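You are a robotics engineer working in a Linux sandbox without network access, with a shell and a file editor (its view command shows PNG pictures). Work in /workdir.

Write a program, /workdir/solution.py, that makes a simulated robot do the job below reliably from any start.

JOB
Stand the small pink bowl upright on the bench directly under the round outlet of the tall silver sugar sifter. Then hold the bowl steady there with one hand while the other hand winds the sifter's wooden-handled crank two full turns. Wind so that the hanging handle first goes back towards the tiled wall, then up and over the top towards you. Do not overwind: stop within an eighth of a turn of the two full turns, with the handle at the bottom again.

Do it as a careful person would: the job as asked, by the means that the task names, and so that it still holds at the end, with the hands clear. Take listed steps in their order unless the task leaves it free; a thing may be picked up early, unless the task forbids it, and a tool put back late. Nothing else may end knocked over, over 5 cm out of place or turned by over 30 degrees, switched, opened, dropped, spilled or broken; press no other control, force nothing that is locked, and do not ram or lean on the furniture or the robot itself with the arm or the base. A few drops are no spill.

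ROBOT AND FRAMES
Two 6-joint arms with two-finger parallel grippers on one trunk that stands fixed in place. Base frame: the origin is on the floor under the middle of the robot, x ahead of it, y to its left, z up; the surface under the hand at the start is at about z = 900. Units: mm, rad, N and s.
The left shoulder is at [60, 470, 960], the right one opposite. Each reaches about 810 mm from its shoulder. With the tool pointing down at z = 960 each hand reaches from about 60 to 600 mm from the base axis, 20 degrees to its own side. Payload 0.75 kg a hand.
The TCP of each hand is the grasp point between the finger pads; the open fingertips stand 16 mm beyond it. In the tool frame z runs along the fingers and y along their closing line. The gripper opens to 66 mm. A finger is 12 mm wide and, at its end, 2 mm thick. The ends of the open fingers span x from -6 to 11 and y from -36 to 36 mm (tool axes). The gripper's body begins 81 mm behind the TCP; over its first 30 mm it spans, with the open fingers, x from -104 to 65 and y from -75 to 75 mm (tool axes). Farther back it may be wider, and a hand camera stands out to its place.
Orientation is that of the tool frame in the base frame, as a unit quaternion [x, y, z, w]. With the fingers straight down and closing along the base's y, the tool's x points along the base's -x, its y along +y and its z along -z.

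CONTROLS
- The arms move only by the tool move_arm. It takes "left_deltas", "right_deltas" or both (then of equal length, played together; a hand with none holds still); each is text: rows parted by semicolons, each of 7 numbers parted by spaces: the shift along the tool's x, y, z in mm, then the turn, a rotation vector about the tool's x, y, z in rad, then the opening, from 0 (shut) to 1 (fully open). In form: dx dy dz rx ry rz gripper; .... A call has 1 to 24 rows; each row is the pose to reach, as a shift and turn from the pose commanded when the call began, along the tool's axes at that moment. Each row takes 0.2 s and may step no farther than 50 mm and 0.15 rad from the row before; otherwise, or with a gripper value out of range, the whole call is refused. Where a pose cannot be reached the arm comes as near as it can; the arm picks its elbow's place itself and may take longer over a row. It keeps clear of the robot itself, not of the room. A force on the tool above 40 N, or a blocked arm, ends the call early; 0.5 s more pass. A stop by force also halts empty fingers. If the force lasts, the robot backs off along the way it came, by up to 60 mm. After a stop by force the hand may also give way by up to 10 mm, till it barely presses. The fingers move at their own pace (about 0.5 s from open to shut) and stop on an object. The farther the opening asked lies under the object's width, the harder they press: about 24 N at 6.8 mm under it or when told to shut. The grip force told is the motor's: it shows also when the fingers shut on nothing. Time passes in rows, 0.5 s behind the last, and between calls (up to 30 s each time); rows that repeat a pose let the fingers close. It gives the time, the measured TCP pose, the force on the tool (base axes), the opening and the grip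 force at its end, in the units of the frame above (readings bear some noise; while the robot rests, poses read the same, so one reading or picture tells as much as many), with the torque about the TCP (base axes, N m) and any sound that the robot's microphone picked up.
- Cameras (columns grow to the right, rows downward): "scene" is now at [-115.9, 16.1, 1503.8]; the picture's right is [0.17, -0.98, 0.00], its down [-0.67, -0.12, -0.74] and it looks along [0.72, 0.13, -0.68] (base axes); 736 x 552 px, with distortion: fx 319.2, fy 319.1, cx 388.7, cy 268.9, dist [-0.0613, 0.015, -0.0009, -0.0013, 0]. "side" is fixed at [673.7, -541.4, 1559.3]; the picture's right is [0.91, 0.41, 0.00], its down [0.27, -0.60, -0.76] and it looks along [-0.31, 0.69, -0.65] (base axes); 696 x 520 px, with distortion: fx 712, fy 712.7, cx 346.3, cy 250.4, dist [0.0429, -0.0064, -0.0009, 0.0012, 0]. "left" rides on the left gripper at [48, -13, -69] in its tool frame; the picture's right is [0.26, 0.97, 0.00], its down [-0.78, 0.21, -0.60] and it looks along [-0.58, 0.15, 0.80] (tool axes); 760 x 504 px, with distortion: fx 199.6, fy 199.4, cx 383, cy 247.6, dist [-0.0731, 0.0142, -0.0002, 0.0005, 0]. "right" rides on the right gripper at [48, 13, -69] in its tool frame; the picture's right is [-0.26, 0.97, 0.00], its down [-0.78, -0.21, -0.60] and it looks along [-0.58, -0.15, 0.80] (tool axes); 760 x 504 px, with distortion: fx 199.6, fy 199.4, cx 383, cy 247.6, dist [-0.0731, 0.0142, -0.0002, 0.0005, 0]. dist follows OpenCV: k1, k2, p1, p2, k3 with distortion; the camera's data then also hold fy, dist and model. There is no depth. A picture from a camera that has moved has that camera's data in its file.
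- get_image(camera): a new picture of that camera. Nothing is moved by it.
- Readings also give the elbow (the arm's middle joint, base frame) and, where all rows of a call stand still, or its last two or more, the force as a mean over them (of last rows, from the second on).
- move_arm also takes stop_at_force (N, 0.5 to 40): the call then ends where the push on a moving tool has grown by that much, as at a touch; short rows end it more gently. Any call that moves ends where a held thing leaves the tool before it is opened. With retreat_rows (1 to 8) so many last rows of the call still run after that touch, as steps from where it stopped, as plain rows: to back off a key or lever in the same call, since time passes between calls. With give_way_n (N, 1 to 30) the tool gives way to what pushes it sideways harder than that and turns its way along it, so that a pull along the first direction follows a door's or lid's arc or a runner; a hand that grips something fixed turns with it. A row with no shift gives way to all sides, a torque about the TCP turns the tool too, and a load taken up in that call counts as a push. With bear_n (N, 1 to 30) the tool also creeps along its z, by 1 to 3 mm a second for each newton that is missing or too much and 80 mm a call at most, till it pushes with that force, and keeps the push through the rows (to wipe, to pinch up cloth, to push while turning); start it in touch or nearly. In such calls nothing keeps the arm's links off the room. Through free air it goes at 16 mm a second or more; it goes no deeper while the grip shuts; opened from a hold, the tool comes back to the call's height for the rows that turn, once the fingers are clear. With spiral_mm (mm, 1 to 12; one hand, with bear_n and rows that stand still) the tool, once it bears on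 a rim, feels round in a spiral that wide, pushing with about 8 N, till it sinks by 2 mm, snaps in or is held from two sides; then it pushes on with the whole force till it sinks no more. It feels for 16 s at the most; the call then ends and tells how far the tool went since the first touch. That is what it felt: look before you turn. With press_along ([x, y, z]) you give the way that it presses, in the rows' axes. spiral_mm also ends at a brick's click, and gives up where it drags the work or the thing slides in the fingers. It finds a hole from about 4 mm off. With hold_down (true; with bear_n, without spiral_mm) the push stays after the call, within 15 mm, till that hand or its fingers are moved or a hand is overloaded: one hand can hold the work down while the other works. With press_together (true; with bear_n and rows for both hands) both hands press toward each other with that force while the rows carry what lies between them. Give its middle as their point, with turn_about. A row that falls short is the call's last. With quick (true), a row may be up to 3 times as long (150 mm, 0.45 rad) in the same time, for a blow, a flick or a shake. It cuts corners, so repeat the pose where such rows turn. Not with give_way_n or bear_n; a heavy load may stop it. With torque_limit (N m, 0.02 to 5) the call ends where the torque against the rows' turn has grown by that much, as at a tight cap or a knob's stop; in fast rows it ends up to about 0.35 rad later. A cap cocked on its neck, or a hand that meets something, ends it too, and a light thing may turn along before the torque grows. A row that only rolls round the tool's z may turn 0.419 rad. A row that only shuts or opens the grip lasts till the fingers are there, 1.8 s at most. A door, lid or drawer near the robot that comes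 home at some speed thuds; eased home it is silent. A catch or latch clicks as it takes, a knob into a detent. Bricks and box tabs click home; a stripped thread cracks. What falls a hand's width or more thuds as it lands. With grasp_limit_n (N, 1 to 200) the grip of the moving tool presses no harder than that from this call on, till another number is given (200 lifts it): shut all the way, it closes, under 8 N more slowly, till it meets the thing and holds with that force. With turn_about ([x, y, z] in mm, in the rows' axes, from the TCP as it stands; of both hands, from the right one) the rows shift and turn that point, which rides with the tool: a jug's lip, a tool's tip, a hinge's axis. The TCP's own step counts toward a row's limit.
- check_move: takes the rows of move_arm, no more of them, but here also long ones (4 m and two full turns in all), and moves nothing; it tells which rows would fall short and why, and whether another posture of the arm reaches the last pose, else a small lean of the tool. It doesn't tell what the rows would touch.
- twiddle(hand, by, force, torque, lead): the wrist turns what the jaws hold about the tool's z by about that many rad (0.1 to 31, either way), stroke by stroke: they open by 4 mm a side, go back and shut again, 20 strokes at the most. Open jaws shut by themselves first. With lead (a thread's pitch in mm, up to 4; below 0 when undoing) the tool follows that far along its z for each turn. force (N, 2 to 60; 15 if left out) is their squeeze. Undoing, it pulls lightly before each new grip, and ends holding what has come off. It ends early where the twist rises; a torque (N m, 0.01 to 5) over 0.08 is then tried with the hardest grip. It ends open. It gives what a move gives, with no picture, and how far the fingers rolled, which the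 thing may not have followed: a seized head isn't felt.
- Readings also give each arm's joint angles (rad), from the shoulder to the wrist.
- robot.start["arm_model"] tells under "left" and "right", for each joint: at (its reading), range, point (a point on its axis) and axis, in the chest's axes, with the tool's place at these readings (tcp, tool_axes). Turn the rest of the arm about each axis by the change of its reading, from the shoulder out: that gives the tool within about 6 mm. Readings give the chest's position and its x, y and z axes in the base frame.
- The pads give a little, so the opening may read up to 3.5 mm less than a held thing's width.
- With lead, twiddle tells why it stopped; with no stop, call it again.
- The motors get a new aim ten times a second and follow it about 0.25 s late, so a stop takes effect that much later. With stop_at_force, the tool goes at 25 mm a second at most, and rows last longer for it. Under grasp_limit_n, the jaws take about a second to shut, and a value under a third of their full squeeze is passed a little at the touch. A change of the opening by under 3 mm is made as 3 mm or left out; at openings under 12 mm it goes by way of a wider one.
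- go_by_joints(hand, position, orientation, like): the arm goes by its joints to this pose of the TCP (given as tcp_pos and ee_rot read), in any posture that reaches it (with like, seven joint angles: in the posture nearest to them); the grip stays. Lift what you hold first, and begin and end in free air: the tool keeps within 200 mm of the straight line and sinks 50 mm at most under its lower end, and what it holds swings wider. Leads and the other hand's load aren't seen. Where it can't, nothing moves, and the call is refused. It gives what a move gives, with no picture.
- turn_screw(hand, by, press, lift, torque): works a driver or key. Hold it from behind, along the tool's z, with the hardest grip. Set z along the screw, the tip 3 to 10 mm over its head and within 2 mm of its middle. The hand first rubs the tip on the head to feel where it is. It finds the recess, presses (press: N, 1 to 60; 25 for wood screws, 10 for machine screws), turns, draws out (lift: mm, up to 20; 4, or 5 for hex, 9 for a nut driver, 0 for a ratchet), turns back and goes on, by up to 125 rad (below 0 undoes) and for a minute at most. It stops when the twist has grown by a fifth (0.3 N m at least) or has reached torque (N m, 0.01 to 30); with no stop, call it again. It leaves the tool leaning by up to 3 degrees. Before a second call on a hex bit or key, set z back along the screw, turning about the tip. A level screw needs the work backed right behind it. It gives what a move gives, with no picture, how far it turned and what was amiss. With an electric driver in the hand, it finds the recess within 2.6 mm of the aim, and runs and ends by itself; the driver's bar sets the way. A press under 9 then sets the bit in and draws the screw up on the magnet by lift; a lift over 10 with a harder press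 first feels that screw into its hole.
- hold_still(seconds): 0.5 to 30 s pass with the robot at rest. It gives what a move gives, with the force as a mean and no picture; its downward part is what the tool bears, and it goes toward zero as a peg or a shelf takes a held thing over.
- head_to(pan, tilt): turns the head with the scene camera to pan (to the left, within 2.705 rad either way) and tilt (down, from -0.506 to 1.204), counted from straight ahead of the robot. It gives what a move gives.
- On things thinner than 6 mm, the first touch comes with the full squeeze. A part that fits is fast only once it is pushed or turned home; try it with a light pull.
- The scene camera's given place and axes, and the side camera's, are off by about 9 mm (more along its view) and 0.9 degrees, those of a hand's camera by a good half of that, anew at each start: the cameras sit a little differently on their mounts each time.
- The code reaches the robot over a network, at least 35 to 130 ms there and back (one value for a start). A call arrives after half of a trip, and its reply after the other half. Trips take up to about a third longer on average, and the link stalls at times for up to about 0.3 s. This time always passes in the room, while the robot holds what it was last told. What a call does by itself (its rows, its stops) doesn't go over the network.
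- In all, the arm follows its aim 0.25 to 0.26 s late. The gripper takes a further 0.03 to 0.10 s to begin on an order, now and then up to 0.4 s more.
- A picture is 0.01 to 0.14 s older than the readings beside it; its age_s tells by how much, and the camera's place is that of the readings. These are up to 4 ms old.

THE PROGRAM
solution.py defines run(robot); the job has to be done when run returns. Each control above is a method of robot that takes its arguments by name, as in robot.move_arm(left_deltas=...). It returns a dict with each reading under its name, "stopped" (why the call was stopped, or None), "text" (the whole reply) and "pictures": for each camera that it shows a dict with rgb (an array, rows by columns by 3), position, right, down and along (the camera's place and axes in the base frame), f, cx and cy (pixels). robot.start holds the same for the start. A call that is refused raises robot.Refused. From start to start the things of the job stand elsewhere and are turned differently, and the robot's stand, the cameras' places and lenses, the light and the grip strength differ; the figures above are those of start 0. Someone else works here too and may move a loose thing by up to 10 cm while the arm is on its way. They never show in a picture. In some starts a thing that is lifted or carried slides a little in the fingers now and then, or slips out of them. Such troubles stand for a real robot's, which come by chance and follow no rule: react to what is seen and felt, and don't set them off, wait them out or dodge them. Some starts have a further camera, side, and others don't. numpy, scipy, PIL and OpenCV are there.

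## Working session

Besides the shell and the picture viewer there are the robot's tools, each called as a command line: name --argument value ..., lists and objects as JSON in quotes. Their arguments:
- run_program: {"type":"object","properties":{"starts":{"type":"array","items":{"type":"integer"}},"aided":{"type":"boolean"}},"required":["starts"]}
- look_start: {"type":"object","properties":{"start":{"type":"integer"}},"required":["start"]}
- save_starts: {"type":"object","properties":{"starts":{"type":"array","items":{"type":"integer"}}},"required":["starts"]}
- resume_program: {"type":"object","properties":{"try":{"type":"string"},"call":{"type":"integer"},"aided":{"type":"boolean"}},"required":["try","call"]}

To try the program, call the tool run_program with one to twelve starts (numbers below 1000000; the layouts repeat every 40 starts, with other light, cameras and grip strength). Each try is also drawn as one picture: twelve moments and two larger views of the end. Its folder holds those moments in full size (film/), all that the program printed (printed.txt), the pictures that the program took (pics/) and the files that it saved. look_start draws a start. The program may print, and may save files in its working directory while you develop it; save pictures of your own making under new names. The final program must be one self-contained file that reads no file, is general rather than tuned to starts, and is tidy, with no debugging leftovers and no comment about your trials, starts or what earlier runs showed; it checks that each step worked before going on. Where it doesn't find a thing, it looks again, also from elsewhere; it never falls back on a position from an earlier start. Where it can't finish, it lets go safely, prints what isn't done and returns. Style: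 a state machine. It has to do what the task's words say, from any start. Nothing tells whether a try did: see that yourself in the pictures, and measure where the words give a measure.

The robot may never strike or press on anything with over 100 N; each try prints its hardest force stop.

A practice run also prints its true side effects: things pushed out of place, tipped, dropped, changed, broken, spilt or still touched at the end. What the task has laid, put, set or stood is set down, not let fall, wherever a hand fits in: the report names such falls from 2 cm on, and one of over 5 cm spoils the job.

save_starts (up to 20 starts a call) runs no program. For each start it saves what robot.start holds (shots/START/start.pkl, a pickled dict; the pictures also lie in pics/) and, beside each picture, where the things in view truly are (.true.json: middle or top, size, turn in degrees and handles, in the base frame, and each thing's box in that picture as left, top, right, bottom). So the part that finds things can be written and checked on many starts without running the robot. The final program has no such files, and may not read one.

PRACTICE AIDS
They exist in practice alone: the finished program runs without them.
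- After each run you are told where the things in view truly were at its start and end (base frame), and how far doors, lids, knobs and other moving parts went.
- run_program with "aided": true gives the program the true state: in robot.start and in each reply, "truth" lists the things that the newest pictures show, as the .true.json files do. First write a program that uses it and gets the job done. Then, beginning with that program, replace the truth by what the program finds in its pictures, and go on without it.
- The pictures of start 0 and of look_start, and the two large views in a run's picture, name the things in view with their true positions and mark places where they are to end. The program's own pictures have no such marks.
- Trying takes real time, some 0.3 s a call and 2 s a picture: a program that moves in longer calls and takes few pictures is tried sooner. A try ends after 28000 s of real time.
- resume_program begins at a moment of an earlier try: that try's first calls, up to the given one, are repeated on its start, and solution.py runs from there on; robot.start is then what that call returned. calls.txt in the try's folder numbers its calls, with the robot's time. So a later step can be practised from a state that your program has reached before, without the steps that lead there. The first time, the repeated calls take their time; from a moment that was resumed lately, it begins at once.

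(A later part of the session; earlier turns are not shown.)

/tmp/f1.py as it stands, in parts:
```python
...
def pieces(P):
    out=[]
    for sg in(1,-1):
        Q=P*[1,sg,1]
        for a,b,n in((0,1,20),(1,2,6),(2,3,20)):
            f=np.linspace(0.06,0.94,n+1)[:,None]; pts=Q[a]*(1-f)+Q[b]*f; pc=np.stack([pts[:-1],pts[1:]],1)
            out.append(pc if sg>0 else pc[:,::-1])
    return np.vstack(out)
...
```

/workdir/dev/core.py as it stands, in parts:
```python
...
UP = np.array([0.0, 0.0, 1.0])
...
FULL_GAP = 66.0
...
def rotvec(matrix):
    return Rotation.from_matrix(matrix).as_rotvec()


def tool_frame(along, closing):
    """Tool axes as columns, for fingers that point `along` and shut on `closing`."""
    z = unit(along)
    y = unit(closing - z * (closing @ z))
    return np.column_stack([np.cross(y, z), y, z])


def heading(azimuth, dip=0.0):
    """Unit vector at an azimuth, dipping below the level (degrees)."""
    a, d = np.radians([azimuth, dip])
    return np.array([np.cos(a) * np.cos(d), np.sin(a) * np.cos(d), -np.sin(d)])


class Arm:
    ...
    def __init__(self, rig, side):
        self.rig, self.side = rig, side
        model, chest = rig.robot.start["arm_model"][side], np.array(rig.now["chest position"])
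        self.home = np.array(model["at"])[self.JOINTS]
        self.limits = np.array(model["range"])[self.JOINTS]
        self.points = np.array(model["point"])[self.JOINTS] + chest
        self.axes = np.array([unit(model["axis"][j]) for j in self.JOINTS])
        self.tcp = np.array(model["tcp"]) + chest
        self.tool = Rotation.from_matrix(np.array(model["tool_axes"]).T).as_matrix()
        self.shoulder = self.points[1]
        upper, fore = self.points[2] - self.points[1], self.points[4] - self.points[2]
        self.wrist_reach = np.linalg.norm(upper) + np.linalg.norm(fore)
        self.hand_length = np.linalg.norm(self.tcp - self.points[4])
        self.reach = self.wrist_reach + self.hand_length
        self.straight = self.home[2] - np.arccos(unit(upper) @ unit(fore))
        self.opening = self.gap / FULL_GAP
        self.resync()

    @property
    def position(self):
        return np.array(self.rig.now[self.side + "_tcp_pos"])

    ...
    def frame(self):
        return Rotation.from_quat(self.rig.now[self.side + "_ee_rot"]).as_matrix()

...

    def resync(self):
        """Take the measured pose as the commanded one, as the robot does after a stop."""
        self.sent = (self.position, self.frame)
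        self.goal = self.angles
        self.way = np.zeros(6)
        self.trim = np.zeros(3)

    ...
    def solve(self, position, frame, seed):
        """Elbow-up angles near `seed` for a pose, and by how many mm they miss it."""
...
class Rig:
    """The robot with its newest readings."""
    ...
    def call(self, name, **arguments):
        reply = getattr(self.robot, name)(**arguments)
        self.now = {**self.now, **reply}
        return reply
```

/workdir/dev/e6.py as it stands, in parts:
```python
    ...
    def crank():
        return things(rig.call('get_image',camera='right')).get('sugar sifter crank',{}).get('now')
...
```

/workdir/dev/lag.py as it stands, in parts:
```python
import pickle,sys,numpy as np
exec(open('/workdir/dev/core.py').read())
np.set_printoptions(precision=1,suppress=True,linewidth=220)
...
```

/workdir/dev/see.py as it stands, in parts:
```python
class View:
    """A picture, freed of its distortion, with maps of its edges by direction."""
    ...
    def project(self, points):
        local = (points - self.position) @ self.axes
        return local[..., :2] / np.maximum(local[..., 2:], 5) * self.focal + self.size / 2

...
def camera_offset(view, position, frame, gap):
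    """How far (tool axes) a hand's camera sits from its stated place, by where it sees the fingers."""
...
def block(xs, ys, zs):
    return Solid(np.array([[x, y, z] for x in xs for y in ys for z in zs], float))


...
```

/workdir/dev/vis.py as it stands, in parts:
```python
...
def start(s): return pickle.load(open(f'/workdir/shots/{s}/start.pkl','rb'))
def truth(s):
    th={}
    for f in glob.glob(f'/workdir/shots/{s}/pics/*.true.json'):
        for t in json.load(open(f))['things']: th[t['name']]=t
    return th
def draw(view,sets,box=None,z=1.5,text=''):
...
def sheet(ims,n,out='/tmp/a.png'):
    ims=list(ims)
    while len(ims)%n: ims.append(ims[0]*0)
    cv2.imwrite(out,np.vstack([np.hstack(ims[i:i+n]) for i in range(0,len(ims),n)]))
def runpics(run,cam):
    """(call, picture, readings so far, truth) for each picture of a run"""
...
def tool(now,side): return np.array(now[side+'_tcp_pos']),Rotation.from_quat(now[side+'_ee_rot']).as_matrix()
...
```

View /tmp/a.png

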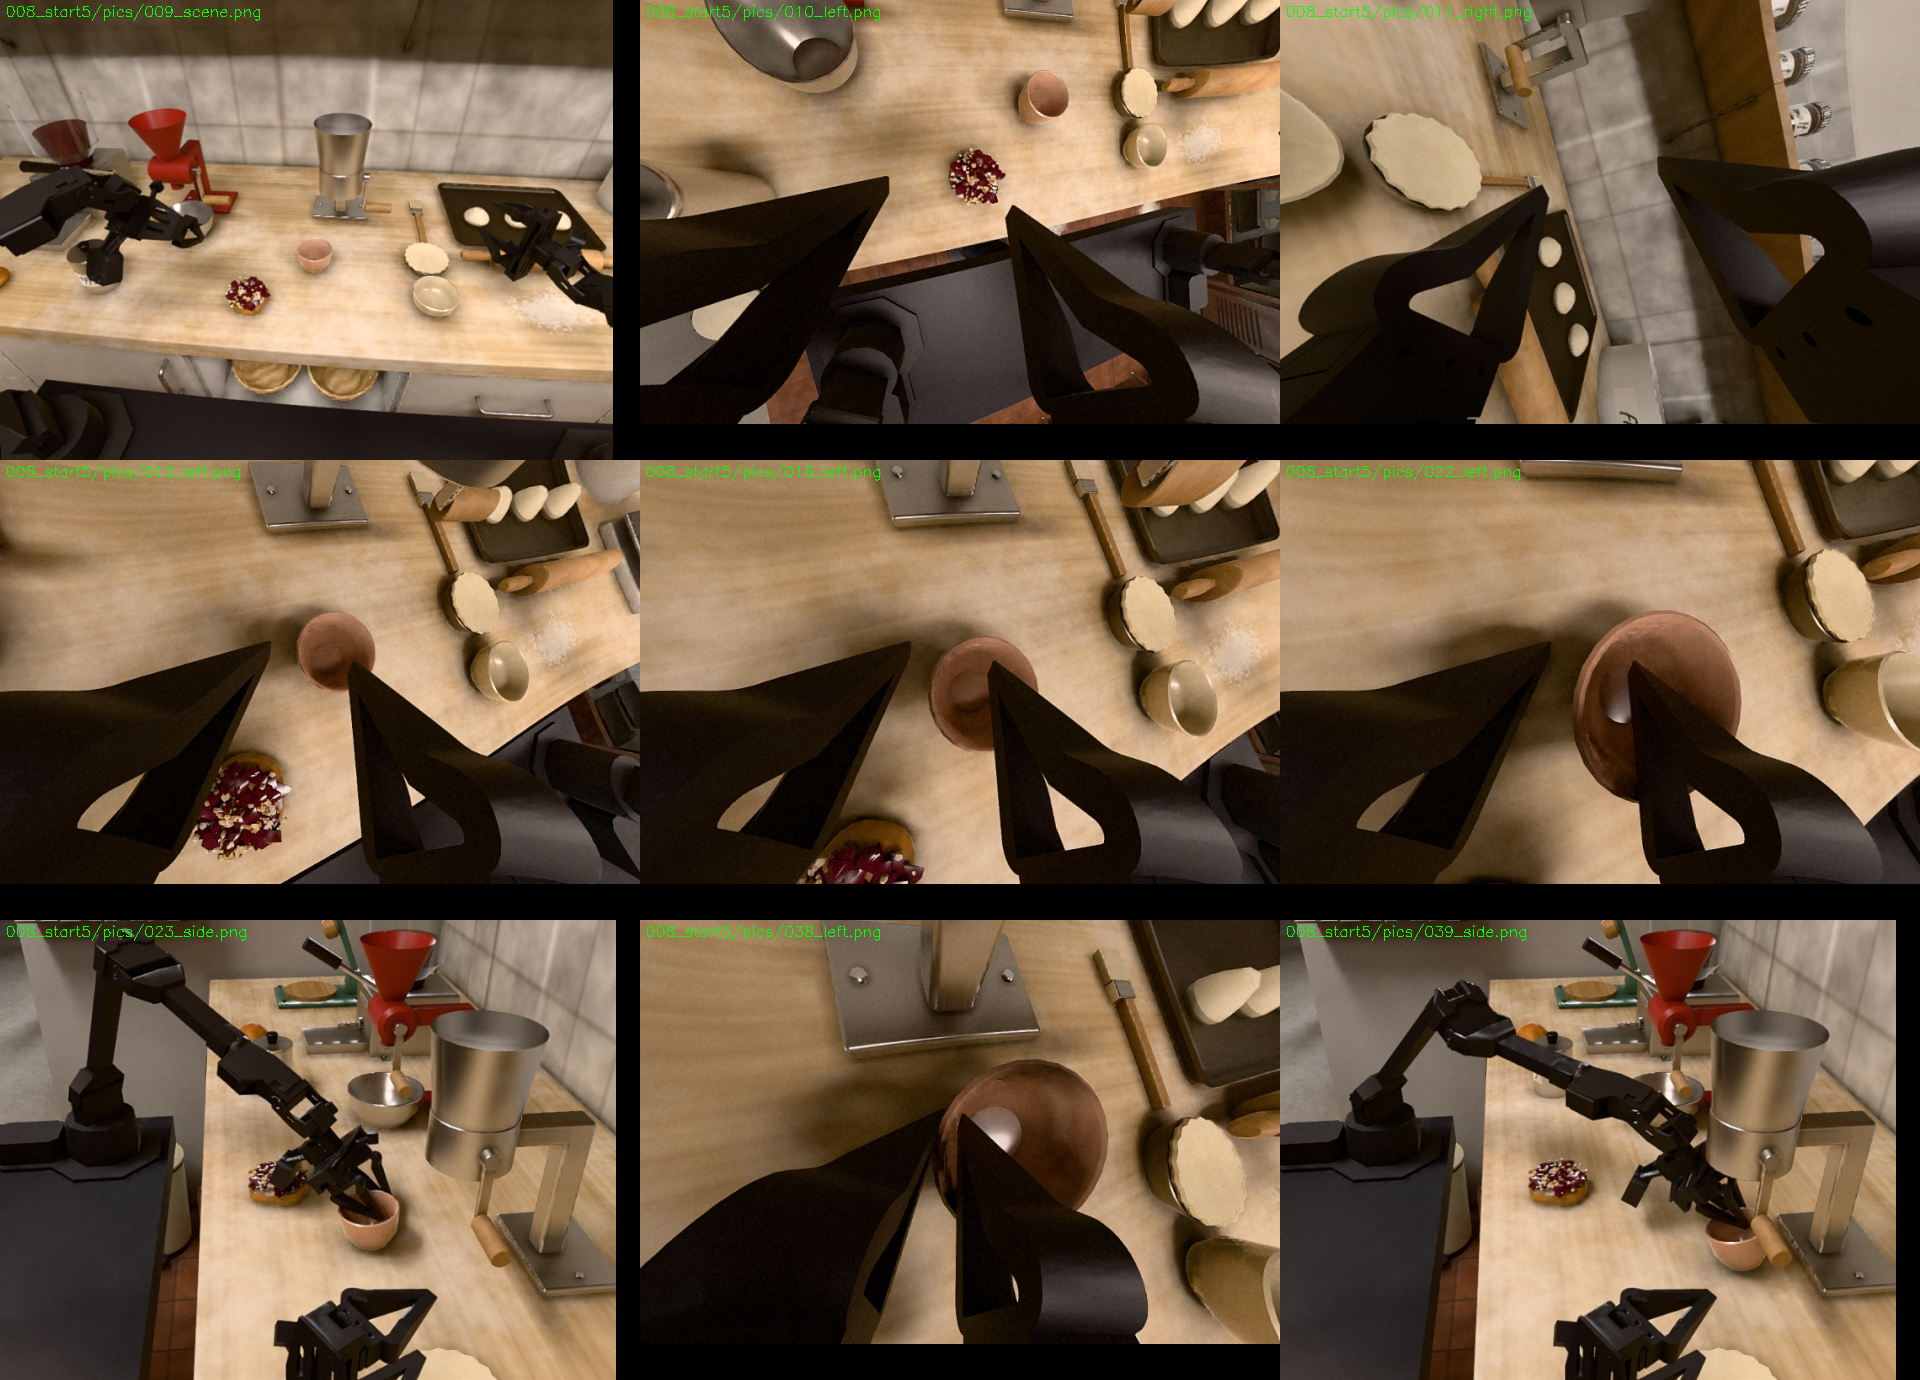

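```bash
cd /workdir && cat > /tmp/t1.py <<'EOF'
exec(open('/workdir/dev/vis.py').read())
for c,pic,now,T in runpics('008_start5','left'):
    p,R=tool(now,'left'); print(c,R.T@(np.array(pic['position'])-p), np.degrees(rotvec(R.T@View(pic).axes)))
ims=[]
for c,pic,now,T in runpics('008_start5','side')[:4]:
    v=View(pic); p,R=tool(now,'left')
    def box(xs,ys,zs): return block(xs,ys,zs).pieces@R.T+p
    im=draw(v,[box((36,65),(-28,2),(-95,-62)),box((-20,20),(-75,75),(-111,-81))],(*v.project(p-R[:,2]*70),260,260),3.2)
    im=(255*(im/255.)**0.5).astype(np.uint8); ims.append(im)
sheet(ims,2)
EOF
python /tmp/t1.py
```

```text
8 [ 48.1 -12.1 -68. ] [-31.1 -24.   72.4]
11 [ 48.8 -12.3 -67.5] [-31.2 -23.9  72.5]
14 [ 48.5 -12.4 -67.8] [-31.2 -23.9  72.5]
19 [ 48.1 -12.4 -68.1] [-31.1 -24.   72.5]
22 [ 48.3 -12.4 -68.4] [-31.  -23.9  72.4]
25 [ 48.2 -12.1 -68. ] [-31.2 -23.9  72.4]
28 [ 48.1 -12.1 -68.2] [-31.  -23.9  72.4]
31 [ 48.4 -12.4 -68. ] [-31.1 -23.9  72.4]
34 [ 48.  -12.3 -68.1] [-31.1 -23.9  72.5]
94 [ 48.5 -12.2 -68. ] [-31.1 -23.9  72.5]
101 [ 48.3 -12.  -68.4] [-31.1 -24.   72.5]
104 [ 47.9 -12.2 -68.4] [-31.2 -24.   72.4]
```

View /tmp/a.png

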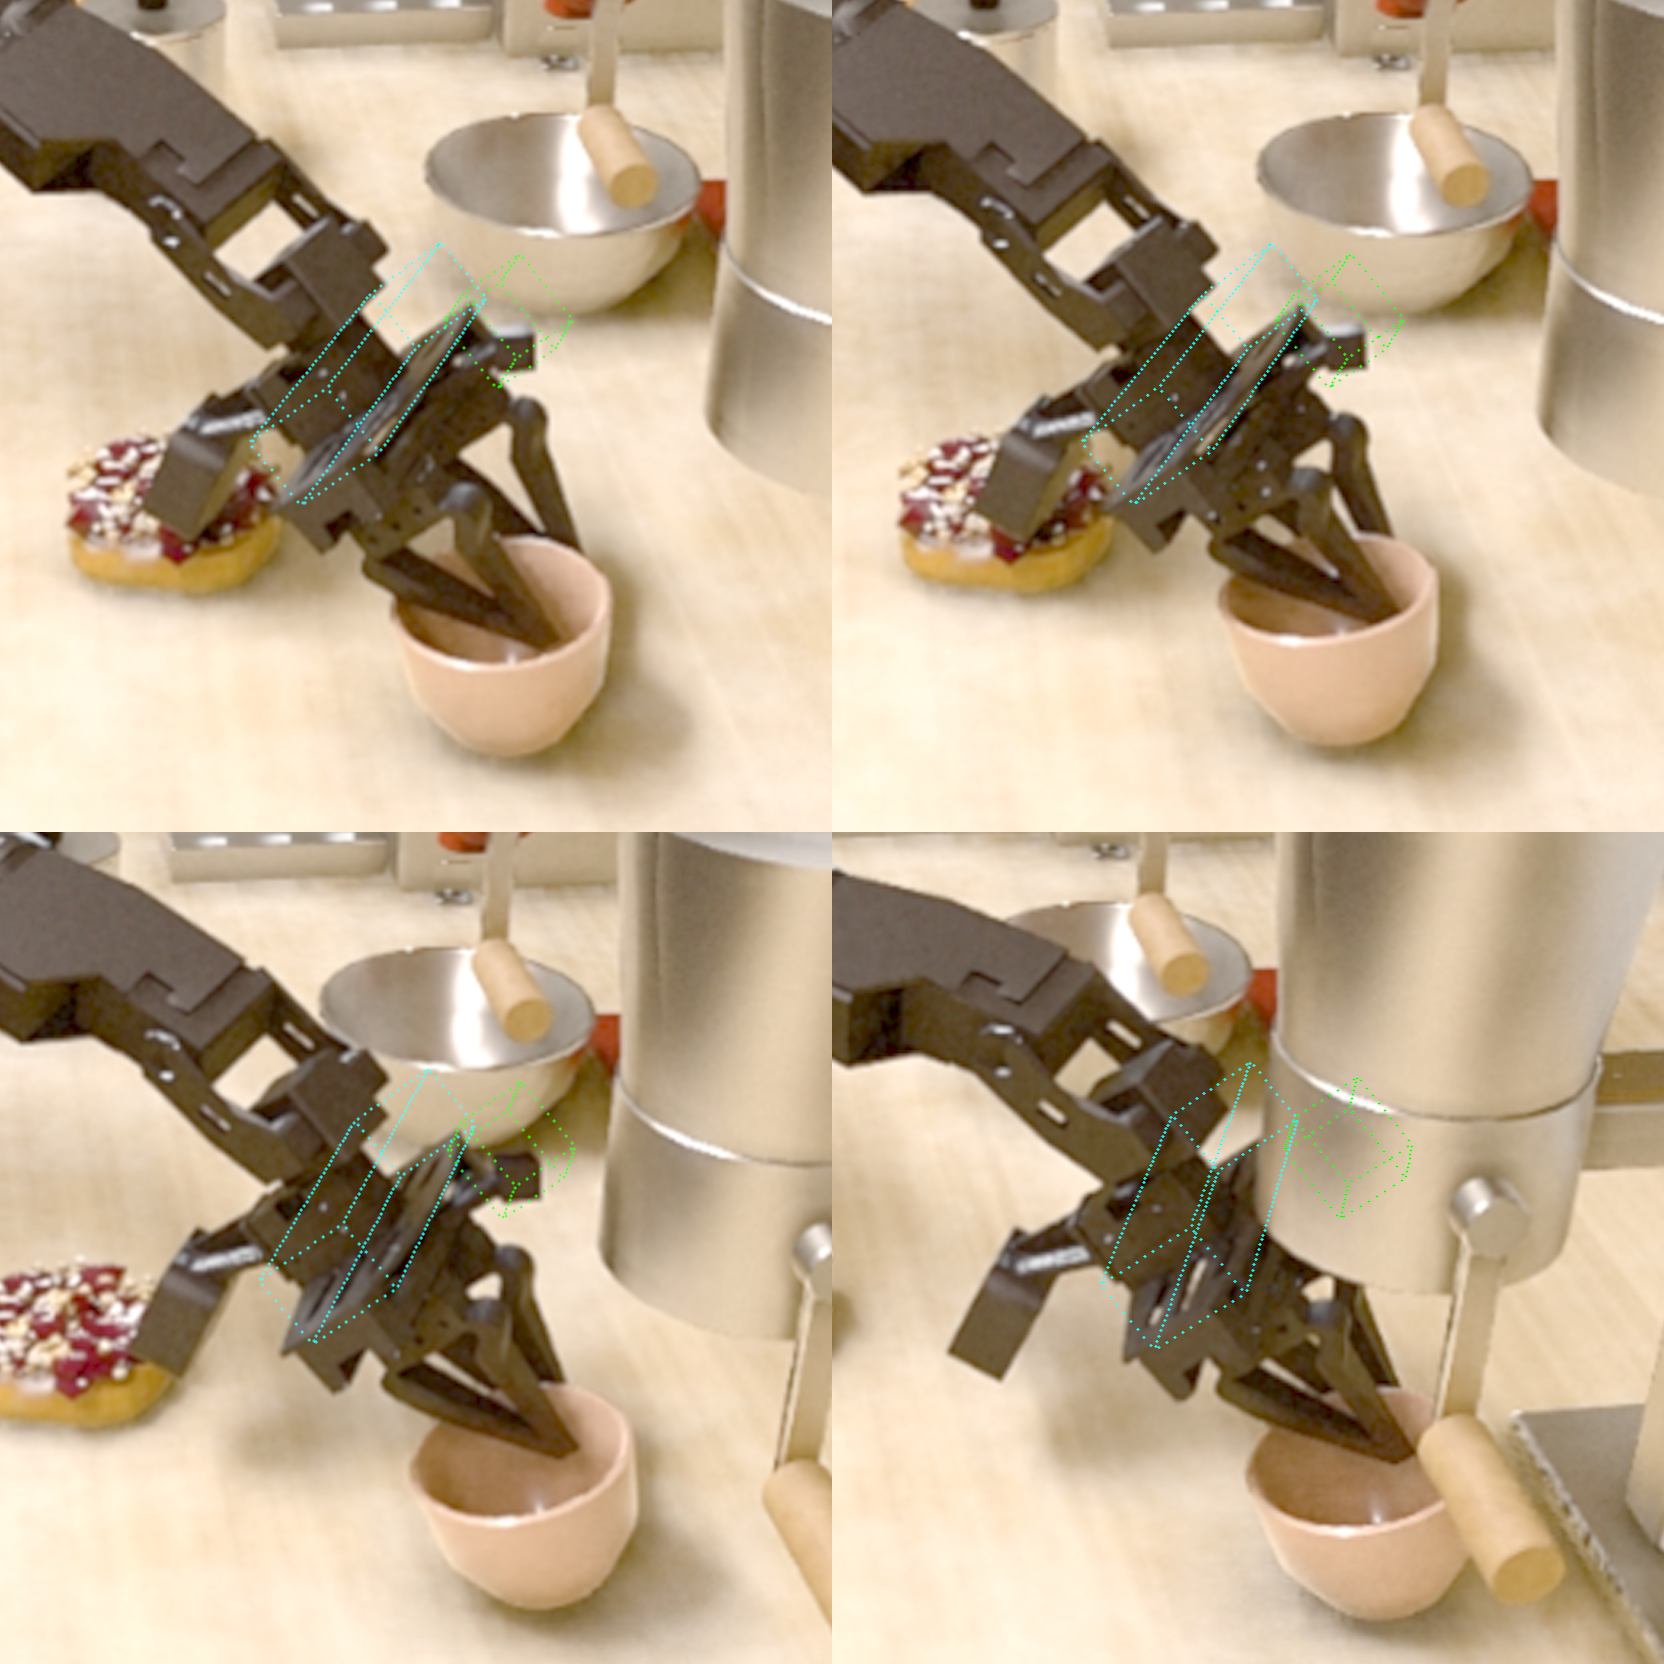

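```bash
cd /workdir && python - <<'EOF'
s=open('dev/core.py').read()
s=s.replace('''        self.opening = self.gap / FULL_GAP
        self.resync()
''','''        self.opening = self.gap / FULL_GAP
        self.resync()
        view = View(rig.robot.start["pictures"][side])
        offset, clearness = camera_offset(view, self.position, self.frame, self.gap)
        self.eye = offset if clearness > 0.5 else np.zeros(3)
''')
s=s.replace('''    def resync(self):
''','''    def look(self):
        view = View(self.rig.call("get_image", camera=self.side)["pictures"][self.side])
        view.position += self.frame @ self.eye
        return view

    def resync(self):
''')
open('dev/core.py','w').write(s)
EOF
cat > dev/bowl.py <<'EOF'


FLARE = np.radians(7.0)
GATE = np.array([-125.0, -20.0, 0.0])
HAND = np.array([[x, y, z] for xs, ys, zs in (((40, 60), (-22, 0, 22), (-62, -82)),
                                              ((0, 22), (-75, -40, 0, 40, 75), (-81,)),
                                              ((30,), (-30, 0, 30), (-130, -190)))
                 for x in xs for y in ys for z in zs], float)


def rim_pose(arm, foot, dip):
    """TCP and tool axes for a pinch on the left side of the rim, with the hand's camera on top."""
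    out = foot - arm.shoulder
    azimuth = np.degrees(np.arctan2(out[1], out[0])) + 16 * np.sign(arm.shoulder[1])
    side, along = heading(azimuth + 90), heading(azimuth, dip)
    closing = UP * np.sin(FLARE) - side * np.cos(FLARE)
    return (foot + side * 38.8 + UP * (BOWL_HEIGHT - 4),
            tool_frame(along - closing * (along @ closing), closing))


def clearance(position, frame, spot):
    """The least distance of the hand from the sifter's drum and hanging crank."""
    x, y, z = (HAND @ frame.T + position - spot).T
    beside, below = np.hypot(x, y) - np.interp(z, [225, 330], [52, 62]), 166 - z
    drum = np.where((beside > 0) & (below > 0), np.hypot(beside, below), np.maximum(beside, below))
    handle = np.linalg.norm([x, y - np.clip(y, -127, -64), z - 115], axis=0) - 12
    bar = np.linalg.norm([x, y + 60, z - np.clip(z, 115, 200)], axis=0) - 7
    return min(drum.min(), handle.min(), bar.min())


def choose_dip(arm, feet, spot, dips):
    """The steepest dip at which the hand reaches a bowl at all these feet, clear of the sifter."""
    choices = []
    for dip in dips:
        poses = [rim_pose(arm, foot, dip) for foot in feet]
        solved = [arm.solve(*pose, RIM_POSTURE[arm.side]) for pose in poses]
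        if all(miss < 1 for _, miss in solved):
            room = min(clearance(position + 10 * UP, frame, spot) for position, frame in poses)
            bend = min(q[2] for q, _ in solved)
            choices.append((min(room - 12, 0) + 20 * min(bend - 0.95, 0), dip))
    return max(choices)[1] if choices else None


RIM_POSTURE = {"left": [0.6, 0.3, 1.5, -0.4, 0.8, -2.6], "right": [0.6, 0.3, 1.5, -0.4, 0.8, -2.6]}
EOF
cat > /tmp/t2.py <<'EOF'
exec(open('/workdir/dev/vis.py').read()); exec(open('/workdir/dev/bowl.py').read())
class Fake:
    def __init__(s,st): s.start=st
rig=Rig(Fake(start(0))); L=rig.left; R=rig.right
print(L.limits.T, L.axes, R.axes, sep='\n')
for s in range(40):
    T=truth(s); S=np.array(T['sugar sifter stand']['top']); B=np.array(T['small bowl']['centre'])-UP*28; S[2]=900
    g=S+GATE
    d1=choose_dip(L,np.linspace(B,g,4),S,(36,40,45,50,55,60)); d2=choose_dip(L,np.linspace(g,S,5),S,(36,39,42,45))
    def info(f,d):
        if d is None: return '-'
        p,fr=rim_pose(L,f,d); q,m=L.solve(p,fr,RIM_POSTURE['left']); return 'd%d q %s c%.0f'%(d,np.round(q,1),clearance(p+10*UP,fr,S))
    print(s,S[:2],(B-S)[:2],info(B,d1),'|',info(S,d2))
EOF
python /tmp/t2.py
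```

```text
[[-3.1 -1.8  0.  -3.1 -1.8 -3.1]
 [ 3.1  1.2  3.1  3.1  2.2  3.1]]
[[ 0.   0.  -1. ]
 [ 0.9  0.5  0. ]
 [ 0.9  0.5  0. ]
 [-0.5  0.8 -0.4]
 [ 0.9  0.5 -0. ]
 [ 0.  -0.   1. ]]
[[ 0.   0.   1. ]
 [-0.9  0.5  0. ]
 [-0.9  0.5  0. ]
 [ 0.5  0.8  0.3]
 [-0.9  0.5  0. ]
 [-0.  -0.  -1. ]]
0 [590.  20.] [-162.  -73.] d60 q [ 0.9  0.7  1.  -0.   0.9 -2.9] c59 | d36 q [ 0.7  0.7  1.2 -0.4  0.4 -2.5] c5
1 [590.  20.] [-154.   42.] d60 q [ 0.8  0.4  1.6 -0.   0.7 -2.9] c83 | d36 q [ 0.7  0.7  1.2 -0.4  0.4 -2.5] c5
2 [590. 120.] [-270.  -79.] d60 q [ 0.9  0.2  1.8  0.   0.6 -2.9] c155 | d36 q [ 0.6  0.5  1.5 -0.7  0.2 -2.2] c5
3 [690.  70.] [-85. -12.] d50 q [ 0.6  0.7  1.  -0.1  0.7 -2.8] c25 | d36 q [ 0.6  0.9  0.7 -0.3  0.6 -2.7] c5
4 [590. 120.] [-178.  -35.] d60 q [ 0.8  0.2  1.7 -0.   0.6 -2.9] c76 | d36 q [ 0.6  0.5  1.5 -0.7  0.2 -2.2] c5
5 [590.  20.] [-99.  54.] d60 q [ 0.7  0.5  1.4 -0.   0.8 -2.9] c49 | d36 q [ 0.7  0.7  1.2 -0.4  0.4 -2.5] c5
6 [590.  20.] [-261.  -81.] d60 q [ 1.   0.5  1.3 -0.   0.8 -2.9] c138 | d36 q [ 0.7  0.7  1.2 -0.4  0.4 -2.5] c5
7 [590.  20.] [-253.  -76.] d60 q [ 1.   0.5  1.3 -0.   0.8 -2.9] c133 | d36 q [ 0.7  0.7  1.2 -0.4  0.4 -2.5] c5
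8 [640. 120.] [-260.   69.] d60 q [ 0.6 -0.   2.1  0.   0.5 -2.9] c193 | d36 q [ 0.5  0.6  1.3 -0.5  0.3 -2.4] c5
9 [590.  70.] [-278.   74.] d60 q [ 0.8 -0.1  2.1  0.   0.5 -2.9] c199 | d36 q [ 0.6  0.6  1.4 -0.5  0.3 -2.4] c5
10 [640.  20.] [-249.  -73.] d55 q [ 1.   0.5  1.3 -0.1  0.7 -2.8] c144 | d36 q [ 0.6  0.9  0.8 -0.3  0.5 -2.6] c5
11 [640.  70.] [-236.  -67.] d60 q [ 0.9  0.4  1.4 -0.   0.7 -2.9] c128 | d36 q [ 0.6  0.7  1.1 -0.4  0.4 -2.5] c5
12 [690. 120.] [-190.   -7.] d60 q [ 0.6  0.4  1.5 -0.   0.7 -2.9] c102 | d36 q [ 0.5  0.8  1.  -0.3  0.5 -2.6] c5
13 [640. 120.] [-161.  -18.] d60 q [ 0.7  0.4  1.5 -0.   0.7 -2.9] c70 | d36 q [ 0.5  0.6  1.3 -0.5  0.3 -2.4] c5
14 [590.  20.] [-207.  -38.] d60 q [ 0.9  0.5  1.4 -0.   0.8 -2.9] c96 | d36 q [ 0.7  0.7  1.2 -0.4  0.4 -2.5] c5
15 [590.  20.] [-100.  126.] d60 q [ 0.6  0.3  1.6 -0.   0.7 -2.9] c110 | d36 q [ 0.7  0.7  1.2 -0.4  0.4 -2.5] c5
16 [590. 120.] [-239.   15.] d60 q [ 0.8  0.   2.   0.   0.6 -2.9] c144 | d36 q [ 0.6  0.5  1.5 -0.7  0.2 -2.2] c5
17 [640.  70.] [-201.   -7.] d60 q [ 0.8  0.4  1.5 -0.   0.7 -2.9] c104 | d36 q [ 0.6  0.7  1.1 -0.4  0.4 -2.5] c5
18 [640.  70.] [-223.  -52.] d60 q [ 0.8  0.4  1.4 -0.   0.7 -2.9] c115 | d36 q [ 0.6  0.7  1.1 -0.4  0.4 -2.5] c5
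19 [640.  70.] [-303.   43.] d60 q [ 0.8  0.   2.   0.   0.6 -2.9] c209 | d36 q [ 0.6  0.7  1.1 -0.4  0.4 -2.5] c5
20 [690.  70.] [-88. -41.] d45 q [ 0.7  0.8  1.  -0.2  0.6 -2.8] c26 | d36 q [ 0.6  0.9  0.7 -0.3  0.6 -2.7] c5
21 [590.  70.] [-205.   32.] d60 q [ 0.8  0.2  1.8  0.   0.6 -2.9] c120 | d36 q [ 0.6  0.6  1.4 -0.5  0.3 -2.4] c5
22 [640.  70.] [-250.   18.] d60 q [ 0.8  0.2  1.8  0.   0.6 -2.9] c155 | d36 q [ 0.6  0.7  1.1 -0.4  0.4 -2.5] c5
23 [690.  70.] [-138.    0.] d55 q [ 0.6  0.6  1.2 -0.1  0.7 -2.8] c65 | d36 q [ 0.6  0.9  0.7 -0.3  0.6 -2.7] c5
24 [690. 120.] [-225.  -20.] d60 q [ 0.7  0.3  1.6 -0.   0.7 -2.9] c128 | d36 q [ 0.5  0.8  1.  -0.3  0.5 -2.6] c5
25 [590.  20.] [-157.   46.] d60 q [ 0.8  0.3  1.6 -0.   0.7 -2.9] c88 | d36 q [ 0.7  0.7  1.2 -0.4  0.4 -2.5] c5
26 [640. 120.] [-95. -50.] d55 q [ 0.6  0.6  1.2 -0.1  0.7 -2.8] c15 | d36 q [ 0.5  0.6  1.3 -0.5  0.3 -2.4] c5
27 [640. 120.] [-208.  -20.] d60 q [ 0.7  0.3  1.7 -0.   0.6 -2.9] c110 | d36 q [ 0.5  0.6  1.3 -0.5  0.3 -2.4] c5
28 [590.  70.] [-203.  -14.] d60 q [ 0.8  0.3  1.7 -0.   0.7 -2.9] c99 | d36 q [ 0.6  0.6  1.4 -0.5  0.3 -2.4] c5
29 [590.  20.] [-295.   66.] d60 q [ 0.9  0.   2.   0.   0.6 -2.9] c204 | d36 q [ 0.7  0.7  1.2 -0.4  0.4 -2.5] c5
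30 [640.  70.] [-138.   39.] d60 q [ 0.6  0.4  1.5 -0.   0.7 -2.9] c72 | d36 q [ 0.6  0.7  1.1 -0.4  0.4 -2.5] c5
31 [ 640. -130.] [-89.  43.] - | -
32 [640. 120.] [-115.  -74.] d60 q [ 0.7  0.6  1.1 -0.   0.9 -2.9] c23 | d36 q [ 0.5  0.6  1.3 -0.5  0.3 -2.4] c5
33 [690.  70.] [-110.    4.] d55 q [ 0.6  0.7  1.1 -0.1  0.8 -2.8] c43 | d36 q [ 0.6  0.9  0.7 -0.3  0.6 -2.7] c5
34 [640.  20.] [-229.  -40.] d55 q [ 0.9  0.5  1.4 -0.1  0.7 -2.8] c125 | d36 q [ 0.6  0.9  0.8 -0.3  0.5 -2.6] c5
35 [640.  70.] [-299.   -1.] d60 q [ 0.9  0.2  1.8  0.   0.6 -2.9] c191 | d36 q [ 0.6  0.7  1.1 -0.4  0.4 -2.5] c5
36 [640.  20.] [-242.   -7.] d55 q [ 0.9  0.4  1.6 -0.1  0.6 -2.8] c142 | d36 q [ 0.6  0.9  0.8 -0.3  0.5 -2.6] c5
37 [690. 120.] [-305.   36.] d60 q [ 0.7  0.   2.   0.   0.6 -2.9] c218 | d36 q [ 0.5  0.8  1.  -0.3  0.5 -2.6] c5
38 [640.  70.] [-228.    5.] d60 q [ 0.8  0.3  1.7 -0.   0.7 -2.9] c131 | d36 q [ 0.6  0.7  1.1 -0.4  0.4 -2.5] c5
39 [590. 120.] [-168.  -76.] d60 q [ 0.8  0.4  1.5 -0.   0.7 -2.9] c67 | d36 q [ 0.6  0.5  1.5 -0.7  0.2 -2.2] c5
```

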